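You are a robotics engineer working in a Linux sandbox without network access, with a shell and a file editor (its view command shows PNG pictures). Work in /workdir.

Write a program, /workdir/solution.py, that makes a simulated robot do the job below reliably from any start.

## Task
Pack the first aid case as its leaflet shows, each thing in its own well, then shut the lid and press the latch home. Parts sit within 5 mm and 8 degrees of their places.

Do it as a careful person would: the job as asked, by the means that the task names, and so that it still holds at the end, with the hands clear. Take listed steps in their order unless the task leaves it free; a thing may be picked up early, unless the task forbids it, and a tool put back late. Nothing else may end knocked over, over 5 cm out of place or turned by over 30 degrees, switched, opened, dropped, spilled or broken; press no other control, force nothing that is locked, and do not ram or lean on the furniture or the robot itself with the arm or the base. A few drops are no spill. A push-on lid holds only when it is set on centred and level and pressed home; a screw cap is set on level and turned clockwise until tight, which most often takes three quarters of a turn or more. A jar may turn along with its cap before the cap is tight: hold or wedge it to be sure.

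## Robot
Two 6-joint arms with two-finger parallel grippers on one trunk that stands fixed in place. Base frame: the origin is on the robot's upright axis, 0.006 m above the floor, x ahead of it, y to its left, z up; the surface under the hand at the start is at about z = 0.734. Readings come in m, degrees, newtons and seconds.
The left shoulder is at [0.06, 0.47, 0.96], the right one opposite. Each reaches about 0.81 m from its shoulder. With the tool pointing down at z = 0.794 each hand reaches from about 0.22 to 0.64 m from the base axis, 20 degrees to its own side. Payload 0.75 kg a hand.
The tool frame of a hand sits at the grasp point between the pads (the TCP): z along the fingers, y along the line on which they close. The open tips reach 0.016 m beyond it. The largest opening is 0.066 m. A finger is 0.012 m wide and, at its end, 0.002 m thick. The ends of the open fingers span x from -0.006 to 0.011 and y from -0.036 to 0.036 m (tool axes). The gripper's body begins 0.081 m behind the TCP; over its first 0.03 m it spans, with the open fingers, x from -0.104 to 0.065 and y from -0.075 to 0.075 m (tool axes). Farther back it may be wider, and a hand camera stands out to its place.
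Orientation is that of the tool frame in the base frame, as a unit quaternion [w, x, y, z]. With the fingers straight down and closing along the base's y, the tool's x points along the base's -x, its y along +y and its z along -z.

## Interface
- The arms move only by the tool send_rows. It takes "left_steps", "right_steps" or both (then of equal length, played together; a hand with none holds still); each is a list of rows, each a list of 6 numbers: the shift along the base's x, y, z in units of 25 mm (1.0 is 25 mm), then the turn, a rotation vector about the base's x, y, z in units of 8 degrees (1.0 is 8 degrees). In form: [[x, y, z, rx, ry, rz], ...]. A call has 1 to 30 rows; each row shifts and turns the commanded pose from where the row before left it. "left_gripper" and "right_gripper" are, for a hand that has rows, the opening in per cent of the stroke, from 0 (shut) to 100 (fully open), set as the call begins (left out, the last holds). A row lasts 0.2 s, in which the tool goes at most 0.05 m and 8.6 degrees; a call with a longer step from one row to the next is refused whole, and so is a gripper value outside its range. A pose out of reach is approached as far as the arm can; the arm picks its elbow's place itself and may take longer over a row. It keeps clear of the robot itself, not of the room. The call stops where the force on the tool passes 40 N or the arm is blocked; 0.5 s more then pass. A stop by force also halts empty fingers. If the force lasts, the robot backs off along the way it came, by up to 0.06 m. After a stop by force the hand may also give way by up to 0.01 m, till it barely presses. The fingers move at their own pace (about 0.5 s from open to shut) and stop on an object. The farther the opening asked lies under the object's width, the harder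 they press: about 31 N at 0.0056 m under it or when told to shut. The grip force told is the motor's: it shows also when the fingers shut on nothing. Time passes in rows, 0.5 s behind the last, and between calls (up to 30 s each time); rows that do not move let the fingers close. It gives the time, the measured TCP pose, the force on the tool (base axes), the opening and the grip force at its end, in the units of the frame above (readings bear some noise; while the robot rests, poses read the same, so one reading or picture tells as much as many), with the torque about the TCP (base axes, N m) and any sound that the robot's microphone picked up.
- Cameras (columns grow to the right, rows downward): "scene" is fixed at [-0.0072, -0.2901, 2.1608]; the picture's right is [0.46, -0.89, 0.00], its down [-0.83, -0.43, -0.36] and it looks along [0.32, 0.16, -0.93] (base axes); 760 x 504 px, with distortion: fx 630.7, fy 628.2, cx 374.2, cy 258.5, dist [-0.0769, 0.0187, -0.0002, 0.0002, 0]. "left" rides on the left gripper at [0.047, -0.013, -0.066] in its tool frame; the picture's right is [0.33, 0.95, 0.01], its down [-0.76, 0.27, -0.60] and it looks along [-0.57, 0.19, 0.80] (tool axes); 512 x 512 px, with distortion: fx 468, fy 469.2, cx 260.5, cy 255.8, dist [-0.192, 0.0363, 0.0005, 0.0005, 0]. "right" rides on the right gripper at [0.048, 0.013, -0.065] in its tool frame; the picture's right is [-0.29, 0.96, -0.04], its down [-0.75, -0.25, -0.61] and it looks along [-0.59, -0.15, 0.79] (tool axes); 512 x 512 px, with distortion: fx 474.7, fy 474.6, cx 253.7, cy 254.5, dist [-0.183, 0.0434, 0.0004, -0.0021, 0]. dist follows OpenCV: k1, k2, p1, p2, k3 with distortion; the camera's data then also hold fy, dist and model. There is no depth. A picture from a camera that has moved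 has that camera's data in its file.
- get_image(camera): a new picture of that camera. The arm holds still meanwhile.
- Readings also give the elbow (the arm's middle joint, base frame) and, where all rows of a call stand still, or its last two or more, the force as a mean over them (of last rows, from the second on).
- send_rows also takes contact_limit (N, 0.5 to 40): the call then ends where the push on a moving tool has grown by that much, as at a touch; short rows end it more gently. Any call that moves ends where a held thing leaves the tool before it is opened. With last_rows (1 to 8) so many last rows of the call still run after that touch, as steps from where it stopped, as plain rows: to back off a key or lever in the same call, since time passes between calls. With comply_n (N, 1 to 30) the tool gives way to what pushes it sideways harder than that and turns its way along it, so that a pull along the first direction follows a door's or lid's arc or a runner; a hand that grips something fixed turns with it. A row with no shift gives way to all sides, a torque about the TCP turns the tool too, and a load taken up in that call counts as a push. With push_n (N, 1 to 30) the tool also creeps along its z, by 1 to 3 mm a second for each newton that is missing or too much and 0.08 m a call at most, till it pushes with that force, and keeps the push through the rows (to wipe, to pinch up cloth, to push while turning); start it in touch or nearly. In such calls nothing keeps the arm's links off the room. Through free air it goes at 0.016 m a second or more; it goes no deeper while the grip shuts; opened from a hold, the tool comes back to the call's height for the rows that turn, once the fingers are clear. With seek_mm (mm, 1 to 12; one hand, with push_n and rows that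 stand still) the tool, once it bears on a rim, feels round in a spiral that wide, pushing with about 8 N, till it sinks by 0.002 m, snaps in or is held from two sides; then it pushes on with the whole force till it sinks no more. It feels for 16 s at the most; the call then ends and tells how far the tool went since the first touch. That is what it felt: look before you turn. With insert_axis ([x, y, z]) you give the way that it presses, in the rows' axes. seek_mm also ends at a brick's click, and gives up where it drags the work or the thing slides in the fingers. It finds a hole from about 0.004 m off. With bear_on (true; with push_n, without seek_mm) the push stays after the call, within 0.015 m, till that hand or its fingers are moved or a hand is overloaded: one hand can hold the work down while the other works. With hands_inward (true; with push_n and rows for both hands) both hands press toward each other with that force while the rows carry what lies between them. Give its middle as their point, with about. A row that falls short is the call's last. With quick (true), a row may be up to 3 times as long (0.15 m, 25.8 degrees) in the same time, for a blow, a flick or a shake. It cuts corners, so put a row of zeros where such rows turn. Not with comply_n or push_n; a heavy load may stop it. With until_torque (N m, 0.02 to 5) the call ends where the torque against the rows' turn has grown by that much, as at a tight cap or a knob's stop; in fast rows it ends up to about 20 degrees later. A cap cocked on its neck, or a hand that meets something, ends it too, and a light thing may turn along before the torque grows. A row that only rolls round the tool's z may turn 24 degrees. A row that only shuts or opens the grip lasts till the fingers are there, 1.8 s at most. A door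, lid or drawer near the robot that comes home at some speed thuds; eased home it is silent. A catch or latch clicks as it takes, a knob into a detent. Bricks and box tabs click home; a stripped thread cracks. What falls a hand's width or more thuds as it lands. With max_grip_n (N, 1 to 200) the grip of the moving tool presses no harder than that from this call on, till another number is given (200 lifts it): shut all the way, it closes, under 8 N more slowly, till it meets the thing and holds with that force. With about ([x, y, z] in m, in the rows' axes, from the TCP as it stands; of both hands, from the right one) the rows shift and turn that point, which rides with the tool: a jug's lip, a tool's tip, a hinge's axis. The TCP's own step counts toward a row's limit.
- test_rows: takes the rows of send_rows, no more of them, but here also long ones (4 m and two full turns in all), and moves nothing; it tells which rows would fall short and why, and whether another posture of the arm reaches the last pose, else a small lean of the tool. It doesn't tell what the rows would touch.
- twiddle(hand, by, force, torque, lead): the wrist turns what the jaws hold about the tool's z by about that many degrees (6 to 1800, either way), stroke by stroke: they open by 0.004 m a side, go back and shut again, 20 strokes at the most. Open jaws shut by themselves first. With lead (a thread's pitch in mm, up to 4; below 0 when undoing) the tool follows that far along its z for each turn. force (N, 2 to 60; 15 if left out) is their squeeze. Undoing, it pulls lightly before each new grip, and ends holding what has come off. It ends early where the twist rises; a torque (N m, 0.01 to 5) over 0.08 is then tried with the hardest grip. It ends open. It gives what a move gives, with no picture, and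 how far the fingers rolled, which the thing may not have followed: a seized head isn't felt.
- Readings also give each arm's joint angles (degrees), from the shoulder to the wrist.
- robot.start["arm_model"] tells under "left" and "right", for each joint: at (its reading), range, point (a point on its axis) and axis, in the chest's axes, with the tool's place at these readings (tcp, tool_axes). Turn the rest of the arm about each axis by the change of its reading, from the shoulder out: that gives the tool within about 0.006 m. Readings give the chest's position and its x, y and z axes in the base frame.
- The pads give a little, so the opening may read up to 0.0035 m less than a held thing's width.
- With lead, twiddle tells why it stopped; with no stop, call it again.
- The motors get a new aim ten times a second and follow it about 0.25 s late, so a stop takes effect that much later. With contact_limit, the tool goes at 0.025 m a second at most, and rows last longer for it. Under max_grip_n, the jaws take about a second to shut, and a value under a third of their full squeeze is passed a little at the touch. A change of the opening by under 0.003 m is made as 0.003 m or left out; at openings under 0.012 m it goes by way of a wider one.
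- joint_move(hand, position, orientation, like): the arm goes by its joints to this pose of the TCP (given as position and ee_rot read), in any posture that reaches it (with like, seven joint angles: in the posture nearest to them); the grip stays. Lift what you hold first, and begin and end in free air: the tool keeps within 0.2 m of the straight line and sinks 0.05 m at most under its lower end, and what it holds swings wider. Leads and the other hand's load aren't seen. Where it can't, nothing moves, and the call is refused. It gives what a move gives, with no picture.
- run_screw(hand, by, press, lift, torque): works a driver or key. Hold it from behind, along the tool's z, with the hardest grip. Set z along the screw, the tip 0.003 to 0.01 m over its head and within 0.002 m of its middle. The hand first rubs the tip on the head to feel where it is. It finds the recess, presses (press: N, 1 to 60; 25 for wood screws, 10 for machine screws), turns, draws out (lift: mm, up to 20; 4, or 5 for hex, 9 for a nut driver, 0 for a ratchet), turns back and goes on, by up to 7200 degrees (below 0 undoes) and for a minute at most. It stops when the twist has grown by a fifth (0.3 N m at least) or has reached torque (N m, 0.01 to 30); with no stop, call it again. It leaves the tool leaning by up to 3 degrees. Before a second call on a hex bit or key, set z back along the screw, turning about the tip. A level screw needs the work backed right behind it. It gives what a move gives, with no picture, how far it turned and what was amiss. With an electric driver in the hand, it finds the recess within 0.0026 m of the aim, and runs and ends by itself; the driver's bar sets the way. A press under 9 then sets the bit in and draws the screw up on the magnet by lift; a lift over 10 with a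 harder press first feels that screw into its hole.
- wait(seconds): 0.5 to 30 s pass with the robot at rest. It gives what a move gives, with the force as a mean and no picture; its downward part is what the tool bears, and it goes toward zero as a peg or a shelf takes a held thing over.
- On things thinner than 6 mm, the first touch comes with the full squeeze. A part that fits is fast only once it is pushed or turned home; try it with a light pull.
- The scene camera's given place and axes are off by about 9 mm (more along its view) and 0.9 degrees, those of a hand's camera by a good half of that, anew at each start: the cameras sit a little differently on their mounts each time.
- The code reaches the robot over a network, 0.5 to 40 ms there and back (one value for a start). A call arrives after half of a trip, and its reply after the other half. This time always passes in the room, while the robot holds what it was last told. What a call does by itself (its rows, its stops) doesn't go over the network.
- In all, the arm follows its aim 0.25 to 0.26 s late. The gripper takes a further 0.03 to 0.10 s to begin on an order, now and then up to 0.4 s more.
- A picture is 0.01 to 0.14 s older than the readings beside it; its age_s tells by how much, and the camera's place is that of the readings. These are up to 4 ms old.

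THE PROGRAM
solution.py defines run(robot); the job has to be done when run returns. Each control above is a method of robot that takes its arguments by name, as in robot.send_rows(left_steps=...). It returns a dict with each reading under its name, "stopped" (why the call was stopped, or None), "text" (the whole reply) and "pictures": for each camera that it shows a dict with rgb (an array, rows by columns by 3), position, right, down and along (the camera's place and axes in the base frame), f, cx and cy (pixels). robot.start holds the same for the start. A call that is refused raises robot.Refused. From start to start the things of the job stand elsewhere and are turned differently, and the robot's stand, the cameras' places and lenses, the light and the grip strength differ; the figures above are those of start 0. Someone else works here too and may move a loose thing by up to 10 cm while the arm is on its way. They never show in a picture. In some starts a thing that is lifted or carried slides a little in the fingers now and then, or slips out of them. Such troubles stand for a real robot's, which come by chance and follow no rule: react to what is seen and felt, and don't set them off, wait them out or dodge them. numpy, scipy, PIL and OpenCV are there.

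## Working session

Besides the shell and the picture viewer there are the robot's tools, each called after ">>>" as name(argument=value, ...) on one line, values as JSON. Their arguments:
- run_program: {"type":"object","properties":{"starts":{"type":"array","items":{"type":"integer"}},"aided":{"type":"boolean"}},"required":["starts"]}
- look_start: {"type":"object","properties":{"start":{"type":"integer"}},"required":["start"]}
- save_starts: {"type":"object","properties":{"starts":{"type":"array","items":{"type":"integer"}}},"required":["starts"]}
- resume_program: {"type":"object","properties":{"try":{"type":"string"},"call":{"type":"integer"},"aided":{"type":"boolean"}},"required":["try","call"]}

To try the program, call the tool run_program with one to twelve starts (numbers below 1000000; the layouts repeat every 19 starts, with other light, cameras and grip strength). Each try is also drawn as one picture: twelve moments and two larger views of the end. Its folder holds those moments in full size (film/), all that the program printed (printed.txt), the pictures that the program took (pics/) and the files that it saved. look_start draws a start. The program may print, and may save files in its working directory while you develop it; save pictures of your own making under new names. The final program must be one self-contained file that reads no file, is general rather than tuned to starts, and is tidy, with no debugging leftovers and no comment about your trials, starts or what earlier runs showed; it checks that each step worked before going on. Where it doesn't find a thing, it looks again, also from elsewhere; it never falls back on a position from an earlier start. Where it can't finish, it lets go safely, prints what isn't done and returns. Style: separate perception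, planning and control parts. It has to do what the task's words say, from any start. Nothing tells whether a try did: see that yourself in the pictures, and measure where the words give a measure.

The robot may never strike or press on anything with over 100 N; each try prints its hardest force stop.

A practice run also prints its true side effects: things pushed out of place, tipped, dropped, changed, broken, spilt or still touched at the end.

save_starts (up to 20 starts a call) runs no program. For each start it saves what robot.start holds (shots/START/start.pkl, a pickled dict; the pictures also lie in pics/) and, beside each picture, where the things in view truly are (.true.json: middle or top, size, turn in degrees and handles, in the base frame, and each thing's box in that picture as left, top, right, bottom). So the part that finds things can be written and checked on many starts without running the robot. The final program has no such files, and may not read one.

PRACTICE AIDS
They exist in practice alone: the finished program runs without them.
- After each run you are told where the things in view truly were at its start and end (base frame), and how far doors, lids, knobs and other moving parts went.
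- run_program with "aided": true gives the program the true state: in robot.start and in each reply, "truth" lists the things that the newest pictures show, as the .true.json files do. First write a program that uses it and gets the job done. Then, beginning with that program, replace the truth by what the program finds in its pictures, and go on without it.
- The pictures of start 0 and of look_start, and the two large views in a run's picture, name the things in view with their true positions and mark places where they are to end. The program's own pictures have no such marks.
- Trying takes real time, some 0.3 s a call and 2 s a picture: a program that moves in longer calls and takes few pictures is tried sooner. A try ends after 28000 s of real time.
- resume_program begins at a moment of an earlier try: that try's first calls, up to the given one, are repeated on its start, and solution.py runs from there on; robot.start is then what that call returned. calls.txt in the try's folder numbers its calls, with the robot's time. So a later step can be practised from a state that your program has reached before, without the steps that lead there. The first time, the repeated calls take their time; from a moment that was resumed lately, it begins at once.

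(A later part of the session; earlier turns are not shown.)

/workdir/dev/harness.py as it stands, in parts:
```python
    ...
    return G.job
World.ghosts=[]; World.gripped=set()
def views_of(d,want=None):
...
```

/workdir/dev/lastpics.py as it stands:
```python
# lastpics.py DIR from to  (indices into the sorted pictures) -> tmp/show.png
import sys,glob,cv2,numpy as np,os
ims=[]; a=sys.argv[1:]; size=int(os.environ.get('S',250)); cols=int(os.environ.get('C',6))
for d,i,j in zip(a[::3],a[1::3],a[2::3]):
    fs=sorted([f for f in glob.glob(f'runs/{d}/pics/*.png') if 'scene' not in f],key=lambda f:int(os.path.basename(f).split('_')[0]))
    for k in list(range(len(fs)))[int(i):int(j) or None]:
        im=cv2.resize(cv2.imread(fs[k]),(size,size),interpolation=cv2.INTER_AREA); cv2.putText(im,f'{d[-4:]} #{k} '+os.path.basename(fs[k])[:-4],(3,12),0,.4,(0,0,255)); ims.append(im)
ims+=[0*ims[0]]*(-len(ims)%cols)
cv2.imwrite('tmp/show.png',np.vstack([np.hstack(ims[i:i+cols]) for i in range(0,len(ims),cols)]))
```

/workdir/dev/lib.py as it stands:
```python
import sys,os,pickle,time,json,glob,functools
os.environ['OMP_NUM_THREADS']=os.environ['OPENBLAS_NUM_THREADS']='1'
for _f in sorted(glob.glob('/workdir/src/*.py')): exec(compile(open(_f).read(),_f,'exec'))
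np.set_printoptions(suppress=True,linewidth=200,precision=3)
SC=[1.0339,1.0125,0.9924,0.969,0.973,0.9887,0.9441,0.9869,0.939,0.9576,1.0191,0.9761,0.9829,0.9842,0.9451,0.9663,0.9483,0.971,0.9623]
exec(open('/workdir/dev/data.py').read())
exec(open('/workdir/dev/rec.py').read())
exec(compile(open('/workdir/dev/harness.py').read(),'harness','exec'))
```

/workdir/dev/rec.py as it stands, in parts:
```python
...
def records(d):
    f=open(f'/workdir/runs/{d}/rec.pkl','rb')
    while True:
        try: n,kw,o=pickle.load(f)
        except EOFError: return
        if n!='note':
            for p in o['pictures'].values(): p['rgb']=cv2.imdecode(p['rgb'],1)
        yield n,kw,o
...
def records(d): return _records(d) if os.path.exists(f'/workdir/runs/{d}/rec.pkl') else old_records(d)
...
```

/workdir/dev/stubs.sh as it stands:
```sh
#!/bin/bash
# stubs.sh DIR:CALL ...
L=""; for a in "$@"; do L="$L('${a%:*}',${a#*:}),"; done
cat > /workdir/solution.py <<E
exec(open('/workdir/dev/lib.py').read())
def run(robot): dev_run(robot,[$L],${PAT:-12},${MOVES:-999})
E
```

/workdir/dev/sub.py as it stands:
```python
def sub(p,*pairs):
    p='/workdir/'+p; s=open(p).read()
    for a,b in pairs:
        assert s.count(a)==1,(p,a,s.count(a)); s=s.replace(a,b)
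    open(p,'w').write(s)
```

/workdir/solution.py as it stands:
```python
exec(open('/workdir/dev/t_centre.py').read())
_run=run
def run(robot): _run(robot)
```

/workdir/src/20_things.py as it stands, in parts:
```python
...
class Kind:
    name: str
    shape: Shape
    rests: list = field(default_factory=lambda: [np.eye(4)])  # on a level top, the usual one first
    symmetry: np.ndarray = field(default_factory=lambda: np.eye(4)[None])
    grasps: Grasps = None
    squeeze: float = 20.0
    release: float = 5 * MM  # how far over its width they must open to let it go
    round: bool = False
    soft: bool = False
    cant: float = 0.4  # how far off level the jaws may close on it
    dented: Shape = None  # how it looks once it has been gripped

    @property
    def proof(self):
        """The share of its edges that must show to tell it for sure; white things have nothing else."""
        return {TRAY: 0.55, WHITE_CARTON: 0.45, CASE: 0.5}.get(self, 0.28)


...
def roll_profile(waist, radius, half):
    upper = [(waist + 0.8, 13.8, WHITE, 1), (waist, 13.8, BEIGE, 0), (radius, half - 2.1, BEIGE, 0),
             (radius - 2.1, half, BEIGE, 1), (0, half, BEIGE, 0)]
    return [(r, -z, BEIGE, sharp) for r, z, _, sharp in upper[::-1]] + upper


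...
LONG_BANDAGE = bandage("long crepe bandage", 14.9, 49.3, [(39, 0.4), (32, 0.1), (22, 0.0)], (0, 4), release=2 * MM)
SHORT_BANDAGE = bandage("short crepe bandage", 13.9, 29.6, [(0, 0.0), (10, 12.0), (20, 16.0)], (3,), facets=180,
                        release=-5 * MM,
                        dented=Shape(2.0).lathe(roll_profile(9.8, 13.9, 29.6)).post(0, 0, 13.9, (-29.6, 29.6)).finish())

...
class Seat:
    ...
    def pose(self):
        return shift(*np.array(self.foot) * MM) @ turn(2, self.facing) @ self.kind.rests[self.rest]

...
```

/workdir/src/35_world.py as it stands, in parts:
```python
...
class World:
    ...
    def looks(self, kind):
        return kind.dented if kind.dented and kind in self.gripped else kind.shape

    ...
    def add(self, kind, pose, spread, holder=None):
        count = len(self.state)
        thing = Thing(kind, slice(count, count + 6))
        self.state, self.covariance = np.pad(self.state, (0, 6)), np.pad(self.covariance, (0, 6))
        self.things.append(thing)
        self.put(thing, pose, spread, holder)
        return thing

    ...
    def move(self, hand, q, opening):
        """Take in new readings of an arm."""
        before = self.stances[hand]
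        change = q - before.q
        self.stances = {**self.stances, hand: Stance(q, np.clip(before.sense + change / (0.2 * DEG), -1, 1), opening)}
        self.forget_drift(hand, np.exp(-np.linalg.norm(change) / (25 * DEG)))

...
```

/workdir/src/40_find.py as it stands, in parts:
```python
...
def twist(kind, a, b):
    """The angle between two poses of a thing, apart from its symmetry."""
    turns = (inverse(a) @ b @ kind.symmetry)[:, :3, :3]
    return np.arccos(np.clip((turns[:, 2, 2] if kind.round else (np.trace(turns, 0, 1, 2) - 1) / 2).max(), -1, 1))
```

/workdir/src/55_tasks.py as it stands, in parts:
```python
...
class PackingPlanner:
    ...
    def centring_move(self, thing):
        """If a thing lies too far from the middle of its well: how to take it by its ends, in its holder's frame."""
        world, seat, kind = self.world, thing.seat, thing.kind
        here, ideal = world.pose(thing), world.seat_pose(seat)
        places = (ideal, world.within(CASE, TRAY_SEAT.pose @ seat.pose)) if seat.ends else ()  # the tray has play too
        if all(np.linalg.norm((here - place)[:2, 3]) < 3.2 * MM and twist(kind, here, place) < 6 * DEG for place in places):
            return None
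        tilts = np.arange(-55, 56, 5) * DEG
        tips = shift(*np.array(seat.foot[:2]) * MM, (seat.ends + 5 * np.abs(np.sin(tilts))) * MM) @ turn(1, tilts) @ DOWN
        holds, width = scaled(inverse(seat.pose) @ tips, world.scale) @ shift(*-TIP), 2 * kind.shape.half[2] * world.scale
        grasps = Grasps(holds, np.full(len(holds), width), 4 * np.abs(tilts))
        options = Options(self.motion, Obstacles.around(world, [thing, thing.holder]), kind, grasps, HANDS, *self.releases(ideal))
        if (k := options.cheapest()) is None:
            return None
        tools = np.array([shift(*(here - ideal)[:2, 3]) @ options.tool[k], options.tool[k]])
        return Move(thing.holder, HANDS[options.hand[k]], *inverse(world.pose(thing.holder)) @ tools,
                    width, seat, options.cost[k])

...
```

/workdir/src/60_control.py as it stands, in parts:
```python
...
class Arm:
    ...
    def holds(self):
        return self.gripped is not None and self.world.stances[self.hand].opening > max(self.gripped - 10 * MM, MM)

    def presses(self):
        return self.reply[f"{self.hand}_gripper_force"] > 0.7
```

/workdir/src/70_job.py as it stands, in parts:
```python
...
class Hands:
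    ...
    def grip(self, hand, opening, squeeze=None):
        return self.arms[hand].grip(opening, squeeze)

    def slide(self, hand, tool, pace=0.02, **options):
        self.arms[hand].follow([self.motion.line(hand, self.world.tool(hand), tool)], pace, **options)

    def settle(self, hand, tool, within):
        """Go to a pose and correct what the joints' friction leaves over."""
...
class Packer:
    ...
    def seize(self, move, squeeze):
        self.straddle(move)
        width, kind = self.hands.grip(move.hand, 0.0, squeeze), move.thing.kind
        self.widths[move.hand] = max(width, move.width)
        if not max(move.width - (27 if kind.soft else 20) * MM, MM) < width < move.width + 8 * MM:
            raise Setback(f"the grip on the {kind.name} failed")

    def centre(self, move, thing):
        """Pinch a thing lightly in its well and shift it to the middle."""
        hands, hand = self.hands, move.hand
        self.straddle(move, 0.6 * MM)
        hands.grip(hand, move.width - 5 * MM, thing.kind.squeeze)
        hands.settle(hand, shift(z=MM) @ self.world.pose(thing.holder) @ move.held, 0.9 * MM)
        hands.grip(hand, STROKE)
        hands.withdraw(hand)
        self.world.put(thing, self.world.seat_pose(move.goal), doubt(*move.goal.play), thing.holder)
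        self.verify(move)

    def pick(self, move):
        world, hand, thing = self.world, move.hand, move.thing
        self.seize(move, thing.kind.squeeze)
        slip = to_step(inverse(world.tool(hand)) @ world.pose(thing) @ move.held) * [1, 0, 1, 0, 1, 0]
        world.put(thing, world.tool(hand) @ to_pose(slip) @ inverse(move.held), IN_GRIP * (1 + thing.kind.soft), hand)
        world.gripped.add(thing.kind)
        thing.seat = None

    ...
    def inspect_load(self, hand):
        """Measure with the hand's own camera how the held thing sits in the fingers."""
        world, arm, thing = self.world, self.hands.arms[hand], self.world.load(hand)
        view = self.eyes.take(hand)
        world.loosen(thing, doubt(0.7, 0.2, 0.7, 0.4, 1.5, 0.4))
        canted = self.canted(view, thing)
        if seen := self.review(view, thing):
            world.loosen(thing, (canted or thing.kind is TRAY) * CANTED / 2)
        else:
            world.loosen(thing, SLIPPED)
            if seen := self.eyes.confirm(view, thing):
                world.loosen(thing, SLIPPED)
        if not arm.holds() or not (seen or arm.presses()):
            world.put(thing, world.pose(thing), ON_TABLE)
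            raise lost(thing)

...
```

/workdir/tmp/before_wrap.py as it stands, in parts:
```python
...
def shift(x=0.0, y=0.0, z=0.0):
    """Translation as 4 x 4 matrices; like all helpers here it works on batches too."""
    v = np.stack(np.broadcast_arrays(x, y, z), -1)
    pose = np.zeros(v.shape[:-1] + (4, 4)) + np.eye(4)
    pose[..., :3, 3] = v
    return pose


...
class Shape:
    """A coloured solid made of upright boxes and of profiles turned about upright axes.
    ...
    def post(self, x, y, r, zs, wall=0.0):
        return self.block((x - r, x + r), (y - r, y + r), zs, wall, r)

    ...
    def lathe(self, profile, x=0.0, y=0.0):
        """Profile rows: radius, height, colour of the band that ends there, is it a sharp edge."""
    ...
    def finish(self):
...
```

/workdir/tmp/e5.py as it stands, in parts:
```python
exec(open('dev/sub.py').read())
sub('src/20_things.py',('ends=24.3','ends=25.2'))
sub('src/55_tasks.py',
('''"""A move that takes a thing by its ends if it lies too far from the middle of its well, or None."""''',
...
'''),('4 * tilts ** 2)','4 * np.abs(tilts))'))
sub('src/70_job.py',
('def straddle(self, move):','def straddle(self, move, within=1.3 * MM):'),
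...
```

View /workdir/tmp/show.png

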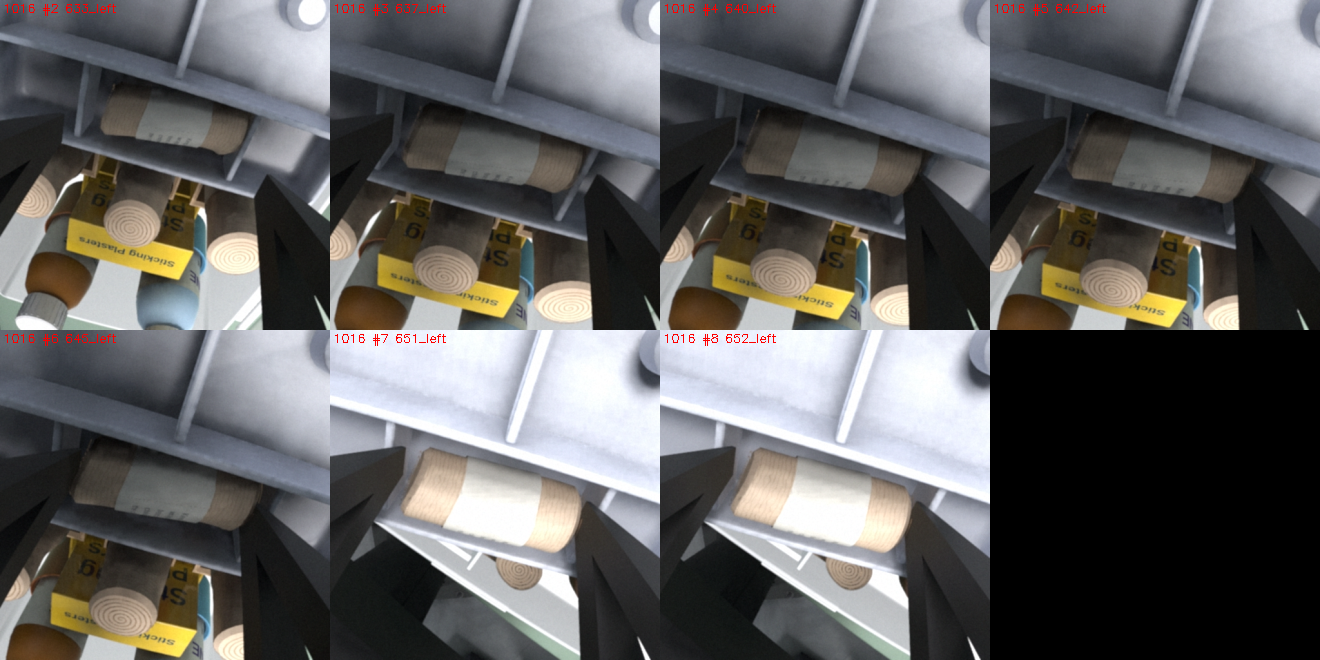

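```bash
cd /workdir && cp -r src tmp/src_before_gentle && python3 - <<'E'
exec(open('dev/sub.py').read())
sub('src/20_things.py',
("""    release: float = 5 * MM  # how far over its width they must open to let it go
""","""    pinch: float = STROKE  # how far under its width the jaws may close
    release: float = 5 * MM  # how far over its width they must open to let it go
"""),
("""(3,), facets=180,
                        release=-5 * MM,
                        dented=Shape(2.0).lathe(roll_profile(9.8, 13.9, 29.6)).post(0, 0, 13.9, (-29.6, 29.6)).finish())""",
"""(5,), facets=180,
                        pinch=6 * MM, release=3.5 * MM)"""))
sub('src/70_job.py',
("""        width, kind = self.hands.grip(move.hand, 0.0, squeeze), move.thing.kind
""","""        kind = move.thing.kind
        width = self.hands.grip(move.hand, move.width - kind.pinch, squeeze)
"""))
E
MOVES=1 dev/stubs.sh 048_start1011:526 048_start1012:543 048_start1015:467 048_start1016:531 048_start1017:518 048_start1024:564; cat solution.py; sed -n 268,284p src/35_world.py; sed -n 108,175p src/40_find.py
```

```text
exec(open('/workdir/dev/lib.py').read())
def run(robot): dev_run(robot,[('048_start1011',526),('048_start1012',543),('048_start1015',467),('048_start1016',531),('048_start1017',518),('048_start1024',564),],12,1)
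        self.state, self.covariance = state, self.covariance - (shrink + shrink.T) / 2


def model_doubt(thing, pose):
    """How far a fit at this pose in a camera may err.

    A squeezed roll seems nearer or farther than it is, and seen end on it hardly tells how it leans.
    """
    covariance = np.diag(doubt(0.25, 0.25, 0.25, 0.08, 0.08, 0.08) ** 2)
    if thing.kind.soft and thing.holder in HANDS:
        eye = inverse(pose)[:3, 3]
        for error in (np.r_[0.05 * eye, 0, 0, 0], np.r_[0, 0, 0, 8 * DEG * np.cross(Z, unit(eye))]):
            covariance += np.outer(error, error)
        covariance += np.diag(doubt(6, 6, 0, 8, 8, 0) ** 2) * np.exp(-(np.hypot(*eye[:2]) / 0.024) ** 2)
    return covariance


        counts = cv2.GaussianBlur(self.tints[view.hand], (0, 0), 2.5)
        if counts.sum() > 300:
            tint = np.array(np.unravel_index(counts.argmax(), counts.shape)) / 100 - 0.595
            self.gains[view.hand][[0, 2]] = np.exp(1.1 * (chroma(TABLE) - tint))

    def likeness(self, view, thing, pose):
        """The share of a thing, posed so in the camera, that is in view, and how well its colours agree."""
        shape, picture = self.world.looks(thing.kind), view.picture
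        grid = np.mgrid[-0.9:1:0.3, -0.9:1:0.3, -0.9:1:0.3].reshape(3, -1).T
        points = carry(pose, shape.middle + grid * shape.half)
        rays = points / np.maximum(points[:, 2:], 1e-3)
        depth, _, colour = shape.cast(inverse(pose)[:3, 3], rays @ pose[:3, :3])
        others = self.world.solids(self.world.camera(view), [thing], view.stances)
        seen = (depth < trace(others, rays, Z)[0]) & picture.shows(picture.project(points))
        u, v = view.cells(points[seen])
        agreement = view.classes[v, u, palette_odds(chroma(colour[seen])).argmax(1)] / 255
        rgb = picture.raw[2 * v, 2 * u]
        telling = np.where((rgb.min(-1) > 170) | (rgb.max(-1) < 80), np.maximum(agreement, 0.2), 1)  # glare and deep shade
        return seen.sum() / max(np.isfinite(depth).sum(), 1), agreement.sum() / max(telling.sum(), 1)

    def examine(self, view, thing):
        """The match of a thing in a view, or None if too little of it is in sight."""
        if self.likeness(view, thing, self.world.seen_from(view, thing))[0] < 0.06:
            return None
        match = self.world.match(view, thing)
        if match is None or match.count < 25:
            return None
        match.share, match.colour = self.likeness(view, thing, match.pose)
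        if thing.kind.soft and match.colour > 0.75:  # a dent takes some of its edges away
            match.score += 0.4 * np.clip(0.5 - match.score, 0, match.score)
        return match

    def confirm(self, view, thing):
        """Whether the view shows the thing where it is believed to be; None if it can't tell."""
        match = self.examine(view, thing)
        if match is None:
            return None
        mark = match.score * np.clip(match.colour / 0.6, 0.58, 1)
        if mark > (0.2 if thing.holder in HANDS or thing.kind.soft else 0.28) and match.surprise < 7:
            self.world.absorb(view, thing, match)
            return True
        return False if match.share > 0.3 else None

    def has_moved(self, view, thing, spread):
        """Whether the thing fits the view clearly better if it is allowed to have moved by so much."""
        stayed = self.examine(view, thing)
        with self.world.supposing():
            self.world.loosen(thing, spread)
            moved = self.examine(view, thing)
        return bool(stayed and moved) and moved.score > max(1.12 * stayed.score, 0.25)

    def certain(self, view, thing):
        """Like `confirm`, but for a thing that may not be there at all."""
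        match = self.examine(view, thing)
        if match is None or match.share < 0.6 or match.score < thing.kind.proof or match.score * match.colour < 0.22:
            return False
        self.world.absorb(view, thing, match)
        return True

    def suppose(self, views, thing, pose, spread):
        """How well the views show a thing near a pose in its holder, and where they put it there."""
        world = self.world
        with world.supposing():
            world.put(thing, world.pose(thing.holder) @ pose, spread, thing.holder)
            marks = []
            for view in views + views[:-1]:
                world.forget_drift(view.hand)
                self.confirm(view, thing.holder)
```

>>> resume_program(try="048_start1016", call=531, aided=true)

```text
start 1016: the program ran to its end; ended at 2312 s after 324 calls; force stops 0; side effects: none; picture: runs/058_start1016/film.png
truly, at the start (base frame, m): first aid case middle [0.383, -0.036, 0.788], turned -84.0 degrees; white dressing carton middle [0.445, -0.48, 0.76], turned -93.0 degrees; purple lozenge carton middle [0.532, 0.147, 0.766], turned -60.0 degrees; yellow plaster carton middle [0.45, 0.154, 0.779], turned 7.0 degrees; small saline bottle middle [0.357, 0.341, 0.799], turned 20.0 degrees; small antiseptic bottle middle [0.309, 0.277, 0.799], turned -44.0 degrees; red balm pot middle [0.6, -0.239, 0.764], turned -158.0 degrees; long crepe bandage middle [0.54, 0.38, 0.756]; long crepe bandage middle [0.447, 0.335, 0.756]; long crepe bandage middle [0.646, 0.238, 0.756]; lift out tray middle [0.383, -0.276, 0.756], turned -82.0 degrees; short crepe bandage middle [0.624, -0.053, 0.754]; plaster tape reel middle [0.359, 0.166, 0.755], turned 178.0 degrees; plaster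 tape reel middle [0.567, -0.475, 0.755], turned 95.0 degrees; green latch middle [0.531, -0.02, 1.0], turned to 70.0 degrees (shut 0.0, open 80.0); case lid middle [0.518, -0.021, 0.905], turned to 110.0 degrees (shut 0.0, open 110.0)
truly, at the end (base frame, m): first aid case middle [0.335, -0.016, 0.788], turned -81.0 degrees; yellow plaster carton middle [0.342, -0.071, 0.785], turned 99.0 degrees; small saline bottle middle [0.384, -0.108, 0.804], turned 110.0 degrees; small antiseptic bottle middle [0.311, -0.119, 0.804], turned 142.0 degrees; long crepe bandage middle [0.335, -0.032, 0.794]; long crepe bandage middle [0.384, -0.025, 0.794]; long crepe bandage middle [0.287, -0.038, 0.794]; lift out tray middle [0.322, 0.05, 0.818], turned -81.0 degrees; short crepe bandage middle [0.492, -0.149, 0.754]; plaster tape reel middle [0.404, 0.275, 0.755], turned 67.0 degrees; plaster tape reel middle [0.567, -0.475, 0.755], turned 95.0 degrees
truly, parts that move: green latch turns from 0 (shut) to 80 (open) degrees: 70 at the start, 70 to 70 on the way, 70 at the end; case lid turns from 0 (shut) to 110 (open) degrees: 110 at the start, 110 to 110 on the way, 110 at the end; green case handle turns from 0 (shut) to 90 (open) degrees: 0 at the start, 0 to 0.1 on the way, 0.1 at the end
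533:the short crepe bandage is not where it should be@['seize', 'straddle'] | 712:not found: short crepe bandage@['search'] | 855:not found: short crepe bandage@['search'] | short 185.5,136.8,-65.0/79.5! 855 72
```

```bash
cd /workdir; d=$(ls -d runs/* | tail -1); grep -E "MOVE|grip|release|DONE|witness shift|lower|load shift|short sc|suppose|SETBACK" $d/log.txt | cut -c1-130
```

```text
[531] MOVE short r seat c9 grip (-7.9 0.0 -7.3 | -90.0 0.0 -155.9) cpu 2
[533]    short sc 0.15 col 0.74 sh 1.00 n 144 sur 1.0
[533] DONE short r seat c9 [184.2 136.7 -63.6 / 76.6] TRUE short 185.5,136.8,-65.0/79.5! Setback('the short crepe bandage is not w
[533] SETBACK the short crepe bandage is not where it should be ['carry_out', 'pick', 'seize', 'straddle']
[545]    short sc 0.24 col 0.76 sh 1.00 n 159 sur 2.5
[547]    short sc 0.20 col 0.74 sh 1.00 n 160 sur 2.7
[562]    short sc 0.18 col 0.71 sh 1.00 n 164 sur 2.0
[564]    short sc 0.17 col 0.74 sh 1.00 n 160 sur 1.5
[592]    short sc 0.18 col 0.70 sh 1.00 n 145 sur 2.1
[594]    short sc 0.16 col 0.68 sh 1.00 n 162 sur 2.0
[626]    short sc 0.16 col 0.69 sh 1.00 n 159 sur 0.7
[628]    short sc 0.16 col 0.68 sh 1.00 n 163 sur 2.2
[672]    short sc 0.16 col 0.69 sh 1.00 n 146 sur 1.7
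[674]    short sc 0.17 col 0.70 sh 1.00 n 144 sur 2.0
[712] SETBACK not found: short crepe bandage ['search']
[738]    short sc 0.17 col 0.69 sh 1.00 n 161 sur 1.9
[740]    short sc 0.19 col 0.68 sh 1.00 n 160 sur 2.0
[770]    short sc 0.17 col 0.70 sh 1.00 n 163 sur 2.2
[772]    short sc 0.16 col 0.70 sh 1.00 n 144 sur 2.2
[814]    short sc 0.18 col 0.69 sh 1.00 n 163 sur 2.4
[816]    short sc 0.15 col 0.72 sh 1.00 n 164 sur 1.2
[855] SETBACK not found: short crepe bandage ['search']
```

```bash
cd /workdir && grep "MOVE short" runs/048_*/log.txt | cut -c1-75; ls runs/048_start1016/ck | sort -n | tr '\n' ' '
```

```text
runs/048_start1011/log.txt:[526] MOVE short r seat c8 grip (-8.4 0.0 3.5 | 
runs/048_start1012/log.txt:[543] MOVE short l seat c11 grip (-8.5 0.0 -3.6 
runs/048_start1015/log.txt:[467] MOVE short r seat c9 grip (-8.0 -0.0 3.4 |
runs/048_start1016/log.txt:[131] MOVE short r spot c17 grip (-4.4 -3.3 -7.0
runs/048_start1016/log.txt:[531] MOVE short r seat c9 grip (-6.3 0.0 -6.4 |
runs/048_start1017/log.txt:[122] MOVE short l spot c5 grip (-8.2 0.0 -4.8 |
runs/048_start1017/log.txt:[518] MOVE short r seat c7 grip (-8.2 0.0 4.8 | 
runs/048_start1024/log.txt:[176] MOVE short r spot c6 grip (-8.7 -0.0 2.4 |
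runs/048_start1024/log.txt:[564] MOVE short r seat c8 grip (-8.7 0.0 2.4 | 
70.pkl 92.pkl 114.pkl 131.pkl 144.pkl 159.pkl 175.pkl 206.pkl 233.pkl 262.pkl 297.pkl 345.pkl 388.pkl 432.pkl 465.pkl 495.pkl 531.pkl 571.pkl 598.pkl 670.pkl 
```

```bash
cd /workdir && PAT=3 MOVES=1 dev/stubs.sh 048_start1011:526 048_start1012:543 048_start1015:467
```

```text
(no output)
```

>>> resume_program(try="048_start1011", call=526, aided=true)

```text
start 1011: the program ran to its end; ended at 1345 s after 37 calls; force stops 0; side effects: none; picture: runs/059_start1011/film.png
truly, at the start (base frame, m): first aid case middle [0.541, 0.026, 0.791], turned 31.0 degrees; white dressing carton middle [0.384, -0.484, 0.762], turned -38.0 degrees; purple lozenge carton middle [0.574, -0.18, 0.769], turned 24.0 degrees; yellow plaster carton middle [0.701, 0.265, 0.782], turned 159.0 degrees; small saline bottle middle [0.324, -0.093, 0.802], turned -4.0 degrees; small antiseptic bottle middle [0.362, 0.365, 0.802], turned -36.0 degrees; red balm pot middle [0.351, 0.011, 0.766], turned -167.0 degrees; long crepe bandage middle [0.436, 0.247, 0.759]; long crepe bandage middle [0.558, 0.361, 0.759]; long crepe bandage middle [0.299, 0.143, 0.759]; lift out tray middle [0.365, -0.288, 0.758], turned -2.0 degrees; short crepe bandage middle [0.552, -0.308, 0.757]; plaster tape reel middle [0.507, -0.503, 0.758], turned -165.0 degrees; plaster tape reel middle [0.481, 0.398, 0.758], turned 123.0 degrees; green latch middle [0.463, 0.156, 1.006], turned to 70.0 degrees (shut 0.0, open 80.0); case lid middle [0.47, 0.144, 0.91], turned to 110.0 degrees (shut 0.0, open 110.0)
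truly, at the end (base frame, m): first aid case middle [0.391, 0.036, 0.791], turned 5.0 degrees; white dressing carton middle [0.302, 0.025, 0.767], turned -174.0 degrees; purple lozenge carton middle [0.352, 0.06, 0.774], turned 4.0 degrees; yellow plaster carton middle [0.447, 0.037, 0.788], turned -175.0 degrees; small saline bottle middle [0.487, 0.08, 0.807], turned 54.0 degrees; small antiseptic bottle middle [0.495, 0.006, 0.807], turned 88.0 degrees; long crepe bandage middle [0.412, -0.015, 0.798]; long crepe bandage middle [0.404, 0.084, 0.798]; long crepe bandage middle [0.408, 0.034, 0.797]; lift out tray middle [0.324, 0.026, 0.821], turned 6.0 degrees; short crepe bandage middle [0.362, 0.029, 0.823]; plaster tape reel middle [0.507, -0.503, 0.758], turned -165.0 degrees; plaster tape reel middle [0.481, 0.398, 0.758], turned 123.0 degrees; case lid middle [0.378, 0.173, 0.91], turned to 110.0 degrees (shut 0.0, open 110.0); green case handle middle [0.379, 0.179, 0.882], turned to 0.1 degrees (shut 0.0, open 90.0); green latch middle [0.377, 0.187, 1.006], turned to 70.0 degrees (shut 0.0, open 80.0)
truly, parts that move: green latch turns from 0 (shut) to 80 (open) degrees: 70 at the start, 70 to 70 on the way, 70 at the end; case lid turns from 0 (shut) to 110 (open) degrees: 110 at the start, 110 to 110 on the way, 110 at the end; green case handle turns from 0 (shut) to 90 (open) degrees: 0 at the start, 0 to 0.1 on the way, 0.1 at the end
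StopIteration() 563 10
```

```bash
cd /workdir; d=$(ls -d runs/* | tail -1); grep -E "MOVE|grip|release|DONE|witness shift|lower|load shift|short sc|suppose|SETBACK" $d/log.txt | cut -c1-130; S=300 C=4 python3 dev/lastpics.py $(basename $d) -8 0
```

```text
[526] MOVE short r seat c9 grip (-10.3 0.0 3.8 | 0.0 97.5 -0.0) cpu 2
[529]    short sc 0.55 col 1.00 sh 1.00 n 159 sur 0.7
[530]  grip r 51.0 -> 50.9 0.0 
[533]    short sc 0.69 col 1.00 sh 1.00 n 153 sur 1.2
[535]  grip r 21.0 -> 21.0 0.6 
[537]    short sc 0.49 col 0.97 sh 0.79 n 94 sur 1.1
[537]  load shift (0.6 1.1 1.0 | -0.3 0.3 -0.7)
[539]    short sc 0.48 col 0.95 sh 0.63 n 75 sur 0.6
[539]  load shift (0.2 0.1 -0.3 | -0.1 -0.3 0.2)
[539]  witness shift 0.0 0.0 0.0 | 0.0 0.0 0.0
[542]    short sc 0.44 col 0.98 sh 0.62 n 83 sur 0.3
[542]  load shift (0.2 0.1 -0.2 | -0.1 -0.2 0.2)
[545]    short sc 0.44 col 0.98 sh 0.53 n 121 sur 0.6
[549]    short sc 0.41 col 0.82 sh 0.90 n 82 sur 2.6
[551]    short sc 0.39 col 0.80 sh 0.94 n 118 sur 2.3
[551]  witness shift -2.5 0.8 -0.4 | -1.5 -1.6 -2.2
[555]  move r lower by -0.5 0.2 -3.9 miss -1.3 -0.1 -1.8 | -0.3 -0.2 0.0 F [3. 4. 2.] w 0.021  
[556] PIC r lower inspect_load
[556]    short sc 0.49 col 0.98 sh 0.63 n 76 sur 3.5
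[556]  load shift (-0.4 1.0 0.9 | -1.6 1.8 -1.3)
[556]  release at -0.5 -0.5 21.9 1.8 tilt 9.3
[557]  grip r 30.5 -> 30.1 0.1 
[561]  grip r 66.0 -> 65.9 0.0 
[563]    suppose 1 0.56 0.3 -0.2 0.6 1.7
[563]    suppose 1 0.56 0.3 -0.2 0.8 1.7
[563]    short sc 0.56 col 0.98 sh 1.00 n 157 sur 0.6
[563] DONE short r seat c9 [0.3 -0.1 0.4 / 1.7] TRUE short -0.1,-1.0,-0.3/1.1 ''
```

View /workdir/tmp/show.png

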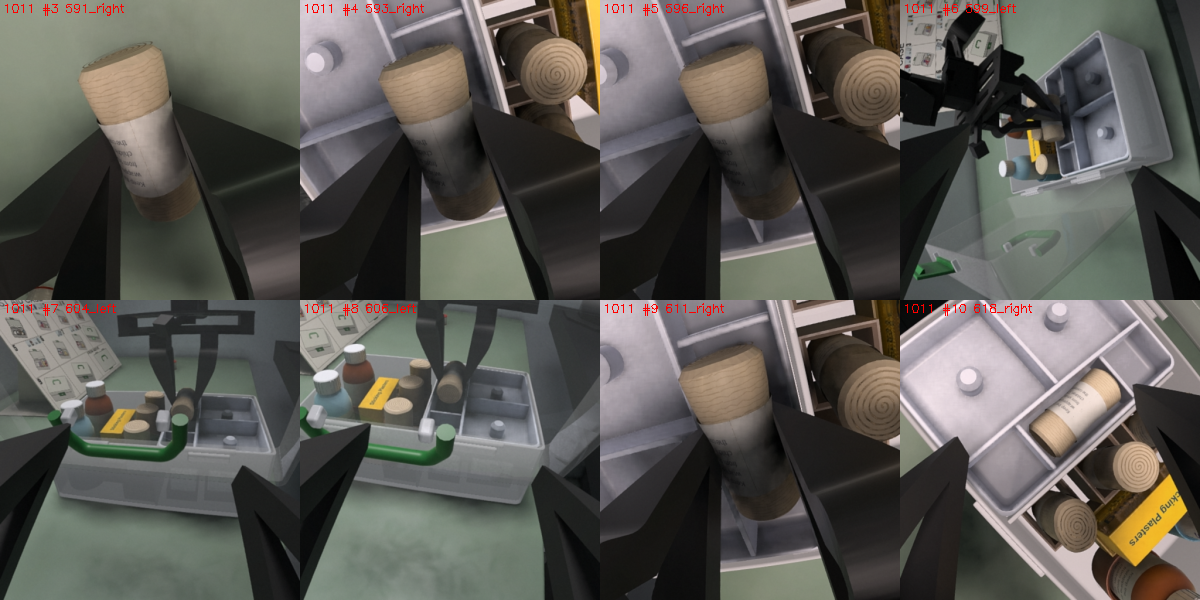

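```bash
cd /workdir && python3 - <<'E'
exec(open('dev/lib.py').read())
print([(round(o['right_width']*1e3),o['right_gripper_force']) for n,kw,o in records('059_start1011') if n=='send_rows'])
f=np.array([o[h+'_gripper_force'] for n,kw,o in records('048_start1015') if n=='send_rows' for h in HANDS if o[h+'_width']>.064]); print(len(f),np.unique(f,return_counts=True))
E
sed -n 76,82p src/35_world.py; sed -n 252,257p src/35_world.py; grep -n "def roll_profile" -A12 src/20_things.py; grep -n "field" src/*.py | head -5
```

```text
[(66, 0.2), (66, 0.1), (51, 0.0), (51, 0.1), (51, 0.1), (51, 0.0), (21, 0.6), (21, 0.1), (21, 0.1), (21, 0.1), (21, 0.7), (21, 0.3), (21, 0.5), (21, 0.2), (21, 0.9), (21, 0.4), (21, 0.5), (21, 0.4), (21, 0.3), (21, 0.1), (21, 0.4), (30, 0.1), (30, 0.1), (30, 0.0), (30, 0.1), (66, 0.0), (66, 0.0)]
561 (array([0. , 0.1, 0.2, 0.3]), array([265, 258,  37,   1]))
        self.desk = shift(0.57, 0.02) @ turn(2, 4 * DEG)  # the middle of the table, at first with its walls as near as may be
        self.leaflet = None  # shape and pose
        self.ghosts = []  # shapes and poses of what may still be where it was
        self.gripped = set()  # the kinds of things that have been in the jaws
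        self.unknown = 0.3  # how tall the things on the table may be that are not found yet

    @property
        slope = self._linearise(view, thing, believed, self.state)[1]
        spread = np.linalg.cholesky(slope @ self.covariance @ slope.T + model_doubt(thing, believed))
        camera = self.camera(view)
        return fit_pose(view.picture, self.looks(thing.kind), believed, spread,
                        self.solids(camera, [thing], view.stances), camera[2, :3])

89:def roll_profile(waist, radius, half):
90-    upper = [(waist + 0.8, 13.8, WHITE, 1), (waist, 13.8, BEIGE, 0), (radius, half - 2.1, BEIGE, 0),
91-             (radius - 2.1, half, BEIGE, 1), (0, half, BEIGE, 0)]
92-    return [(r, -z, BEIGE, sharp) for r, z, _, sharp in upper[::-1]] + upper
93-
94-
95-def bandage(name, radius, half, holds, backs, **traits):
96-    return cylinder(name, roll_profile(radius, radius, half), [(radius, (-half, half))],
97-                    [(height, 2 * radius, cost) for height, cost in holds],
98-                    backs, lies=True, either_end=True, soft=True, squeeze=2.0, **traits)
99-
100-
101-def pot():
src/00_geometry.py:8:from dataclasses import dataclass, field
src/20_things.py:31:    rests: list = field(default_factory=lambda: [np.eye(4)])  # on a level top, the usual one first
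src/20_things.py:32:    symmetry: np.ndarray = field(default_factory=lambda: np.eye(4)[None])
src/35_world.py:188:        fields = [dict(vars(thing)) for thing in self.things]
src/35_world.py:193:            for thing, values in zip(self.things, fields):
```

```bash
cd /workdir && python3 - <<'E'
exec(open('dev/sub.py').read())
sub('src/35_world.py',
("self.gripped = set()  # the kinds of things that have been in the jaws","self.squeezed = set()  # the kinds of things that the jaws have dented"),
("return kind.dented if kind.dented and kind in self.gripped else kind.shape","return kind.dented if kind in self.squeezed else kind.shape"))
sub('src/20_things.py',("# how it looks once it has been gripped","# how it looks once the jaws have shut on it beyond that pinch"))
sub('src/70_job.py',
("""        world.gripped.add(thing.kind)
""",""),
("""        if not arm.holds() or not (seen or arm.presses()):
""","""        if not seen and thing.kind.dented:  # pinched too lightly for the jaws to tell whether it is still there
            arm.grip(0.0, thing.kind.squeeze)
            if arm.holds():
                world.squeezed.add(thing.kind)
        if not arm.holds() or not (seen or arm.presses()):
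"""),
("""        hands.grip(hand, move.width - 5 * MM, thing.kind.squeeze)
        hands.settle(hand, shift(z=MM) @ self.world.pose(thing.holder) @ move.held, 0.9 * MM)
        hands.grip(hand, STROKE)
""","""        middle = self.world.pose(thing.holder) @ move.held
        hands.grip(hand, move.width - 4 * MM, thing.kind.squeeze)
        try:
            hands.settle(hand, middle, 0.9 * MM)
        finally:
            hands.grip(hand, move.width)  # any wider, and the fingers could wedge in the well
            hands.slide(hand, shift(z=8 * MM) @ middle, 0.006, learning=0.0)
        hands.grip(hand, STROKE)
"""))
sub('src/55_tasks.py',("< 3.2 * MM and twist(kind, here, place) < 6 * DEG","< 4 * MM and twist(kind, here, place) < 6 * DEG"))
sub('dev/harness.py',("World.gripped=set()","World.squeezed=set()"))
E
PAT=25 dev/stub.sh; cat solution.py; python3 -c "exec(open('dev/lib.py').read()); print('ok')"; df -h . | tail -1
```

```text
exec(open('/workdir/dev/lib.py').read())
def run(robot): dev_run(robot,None,25,999)
ok
/dev/vda        252G   11G   71G  14% /
```

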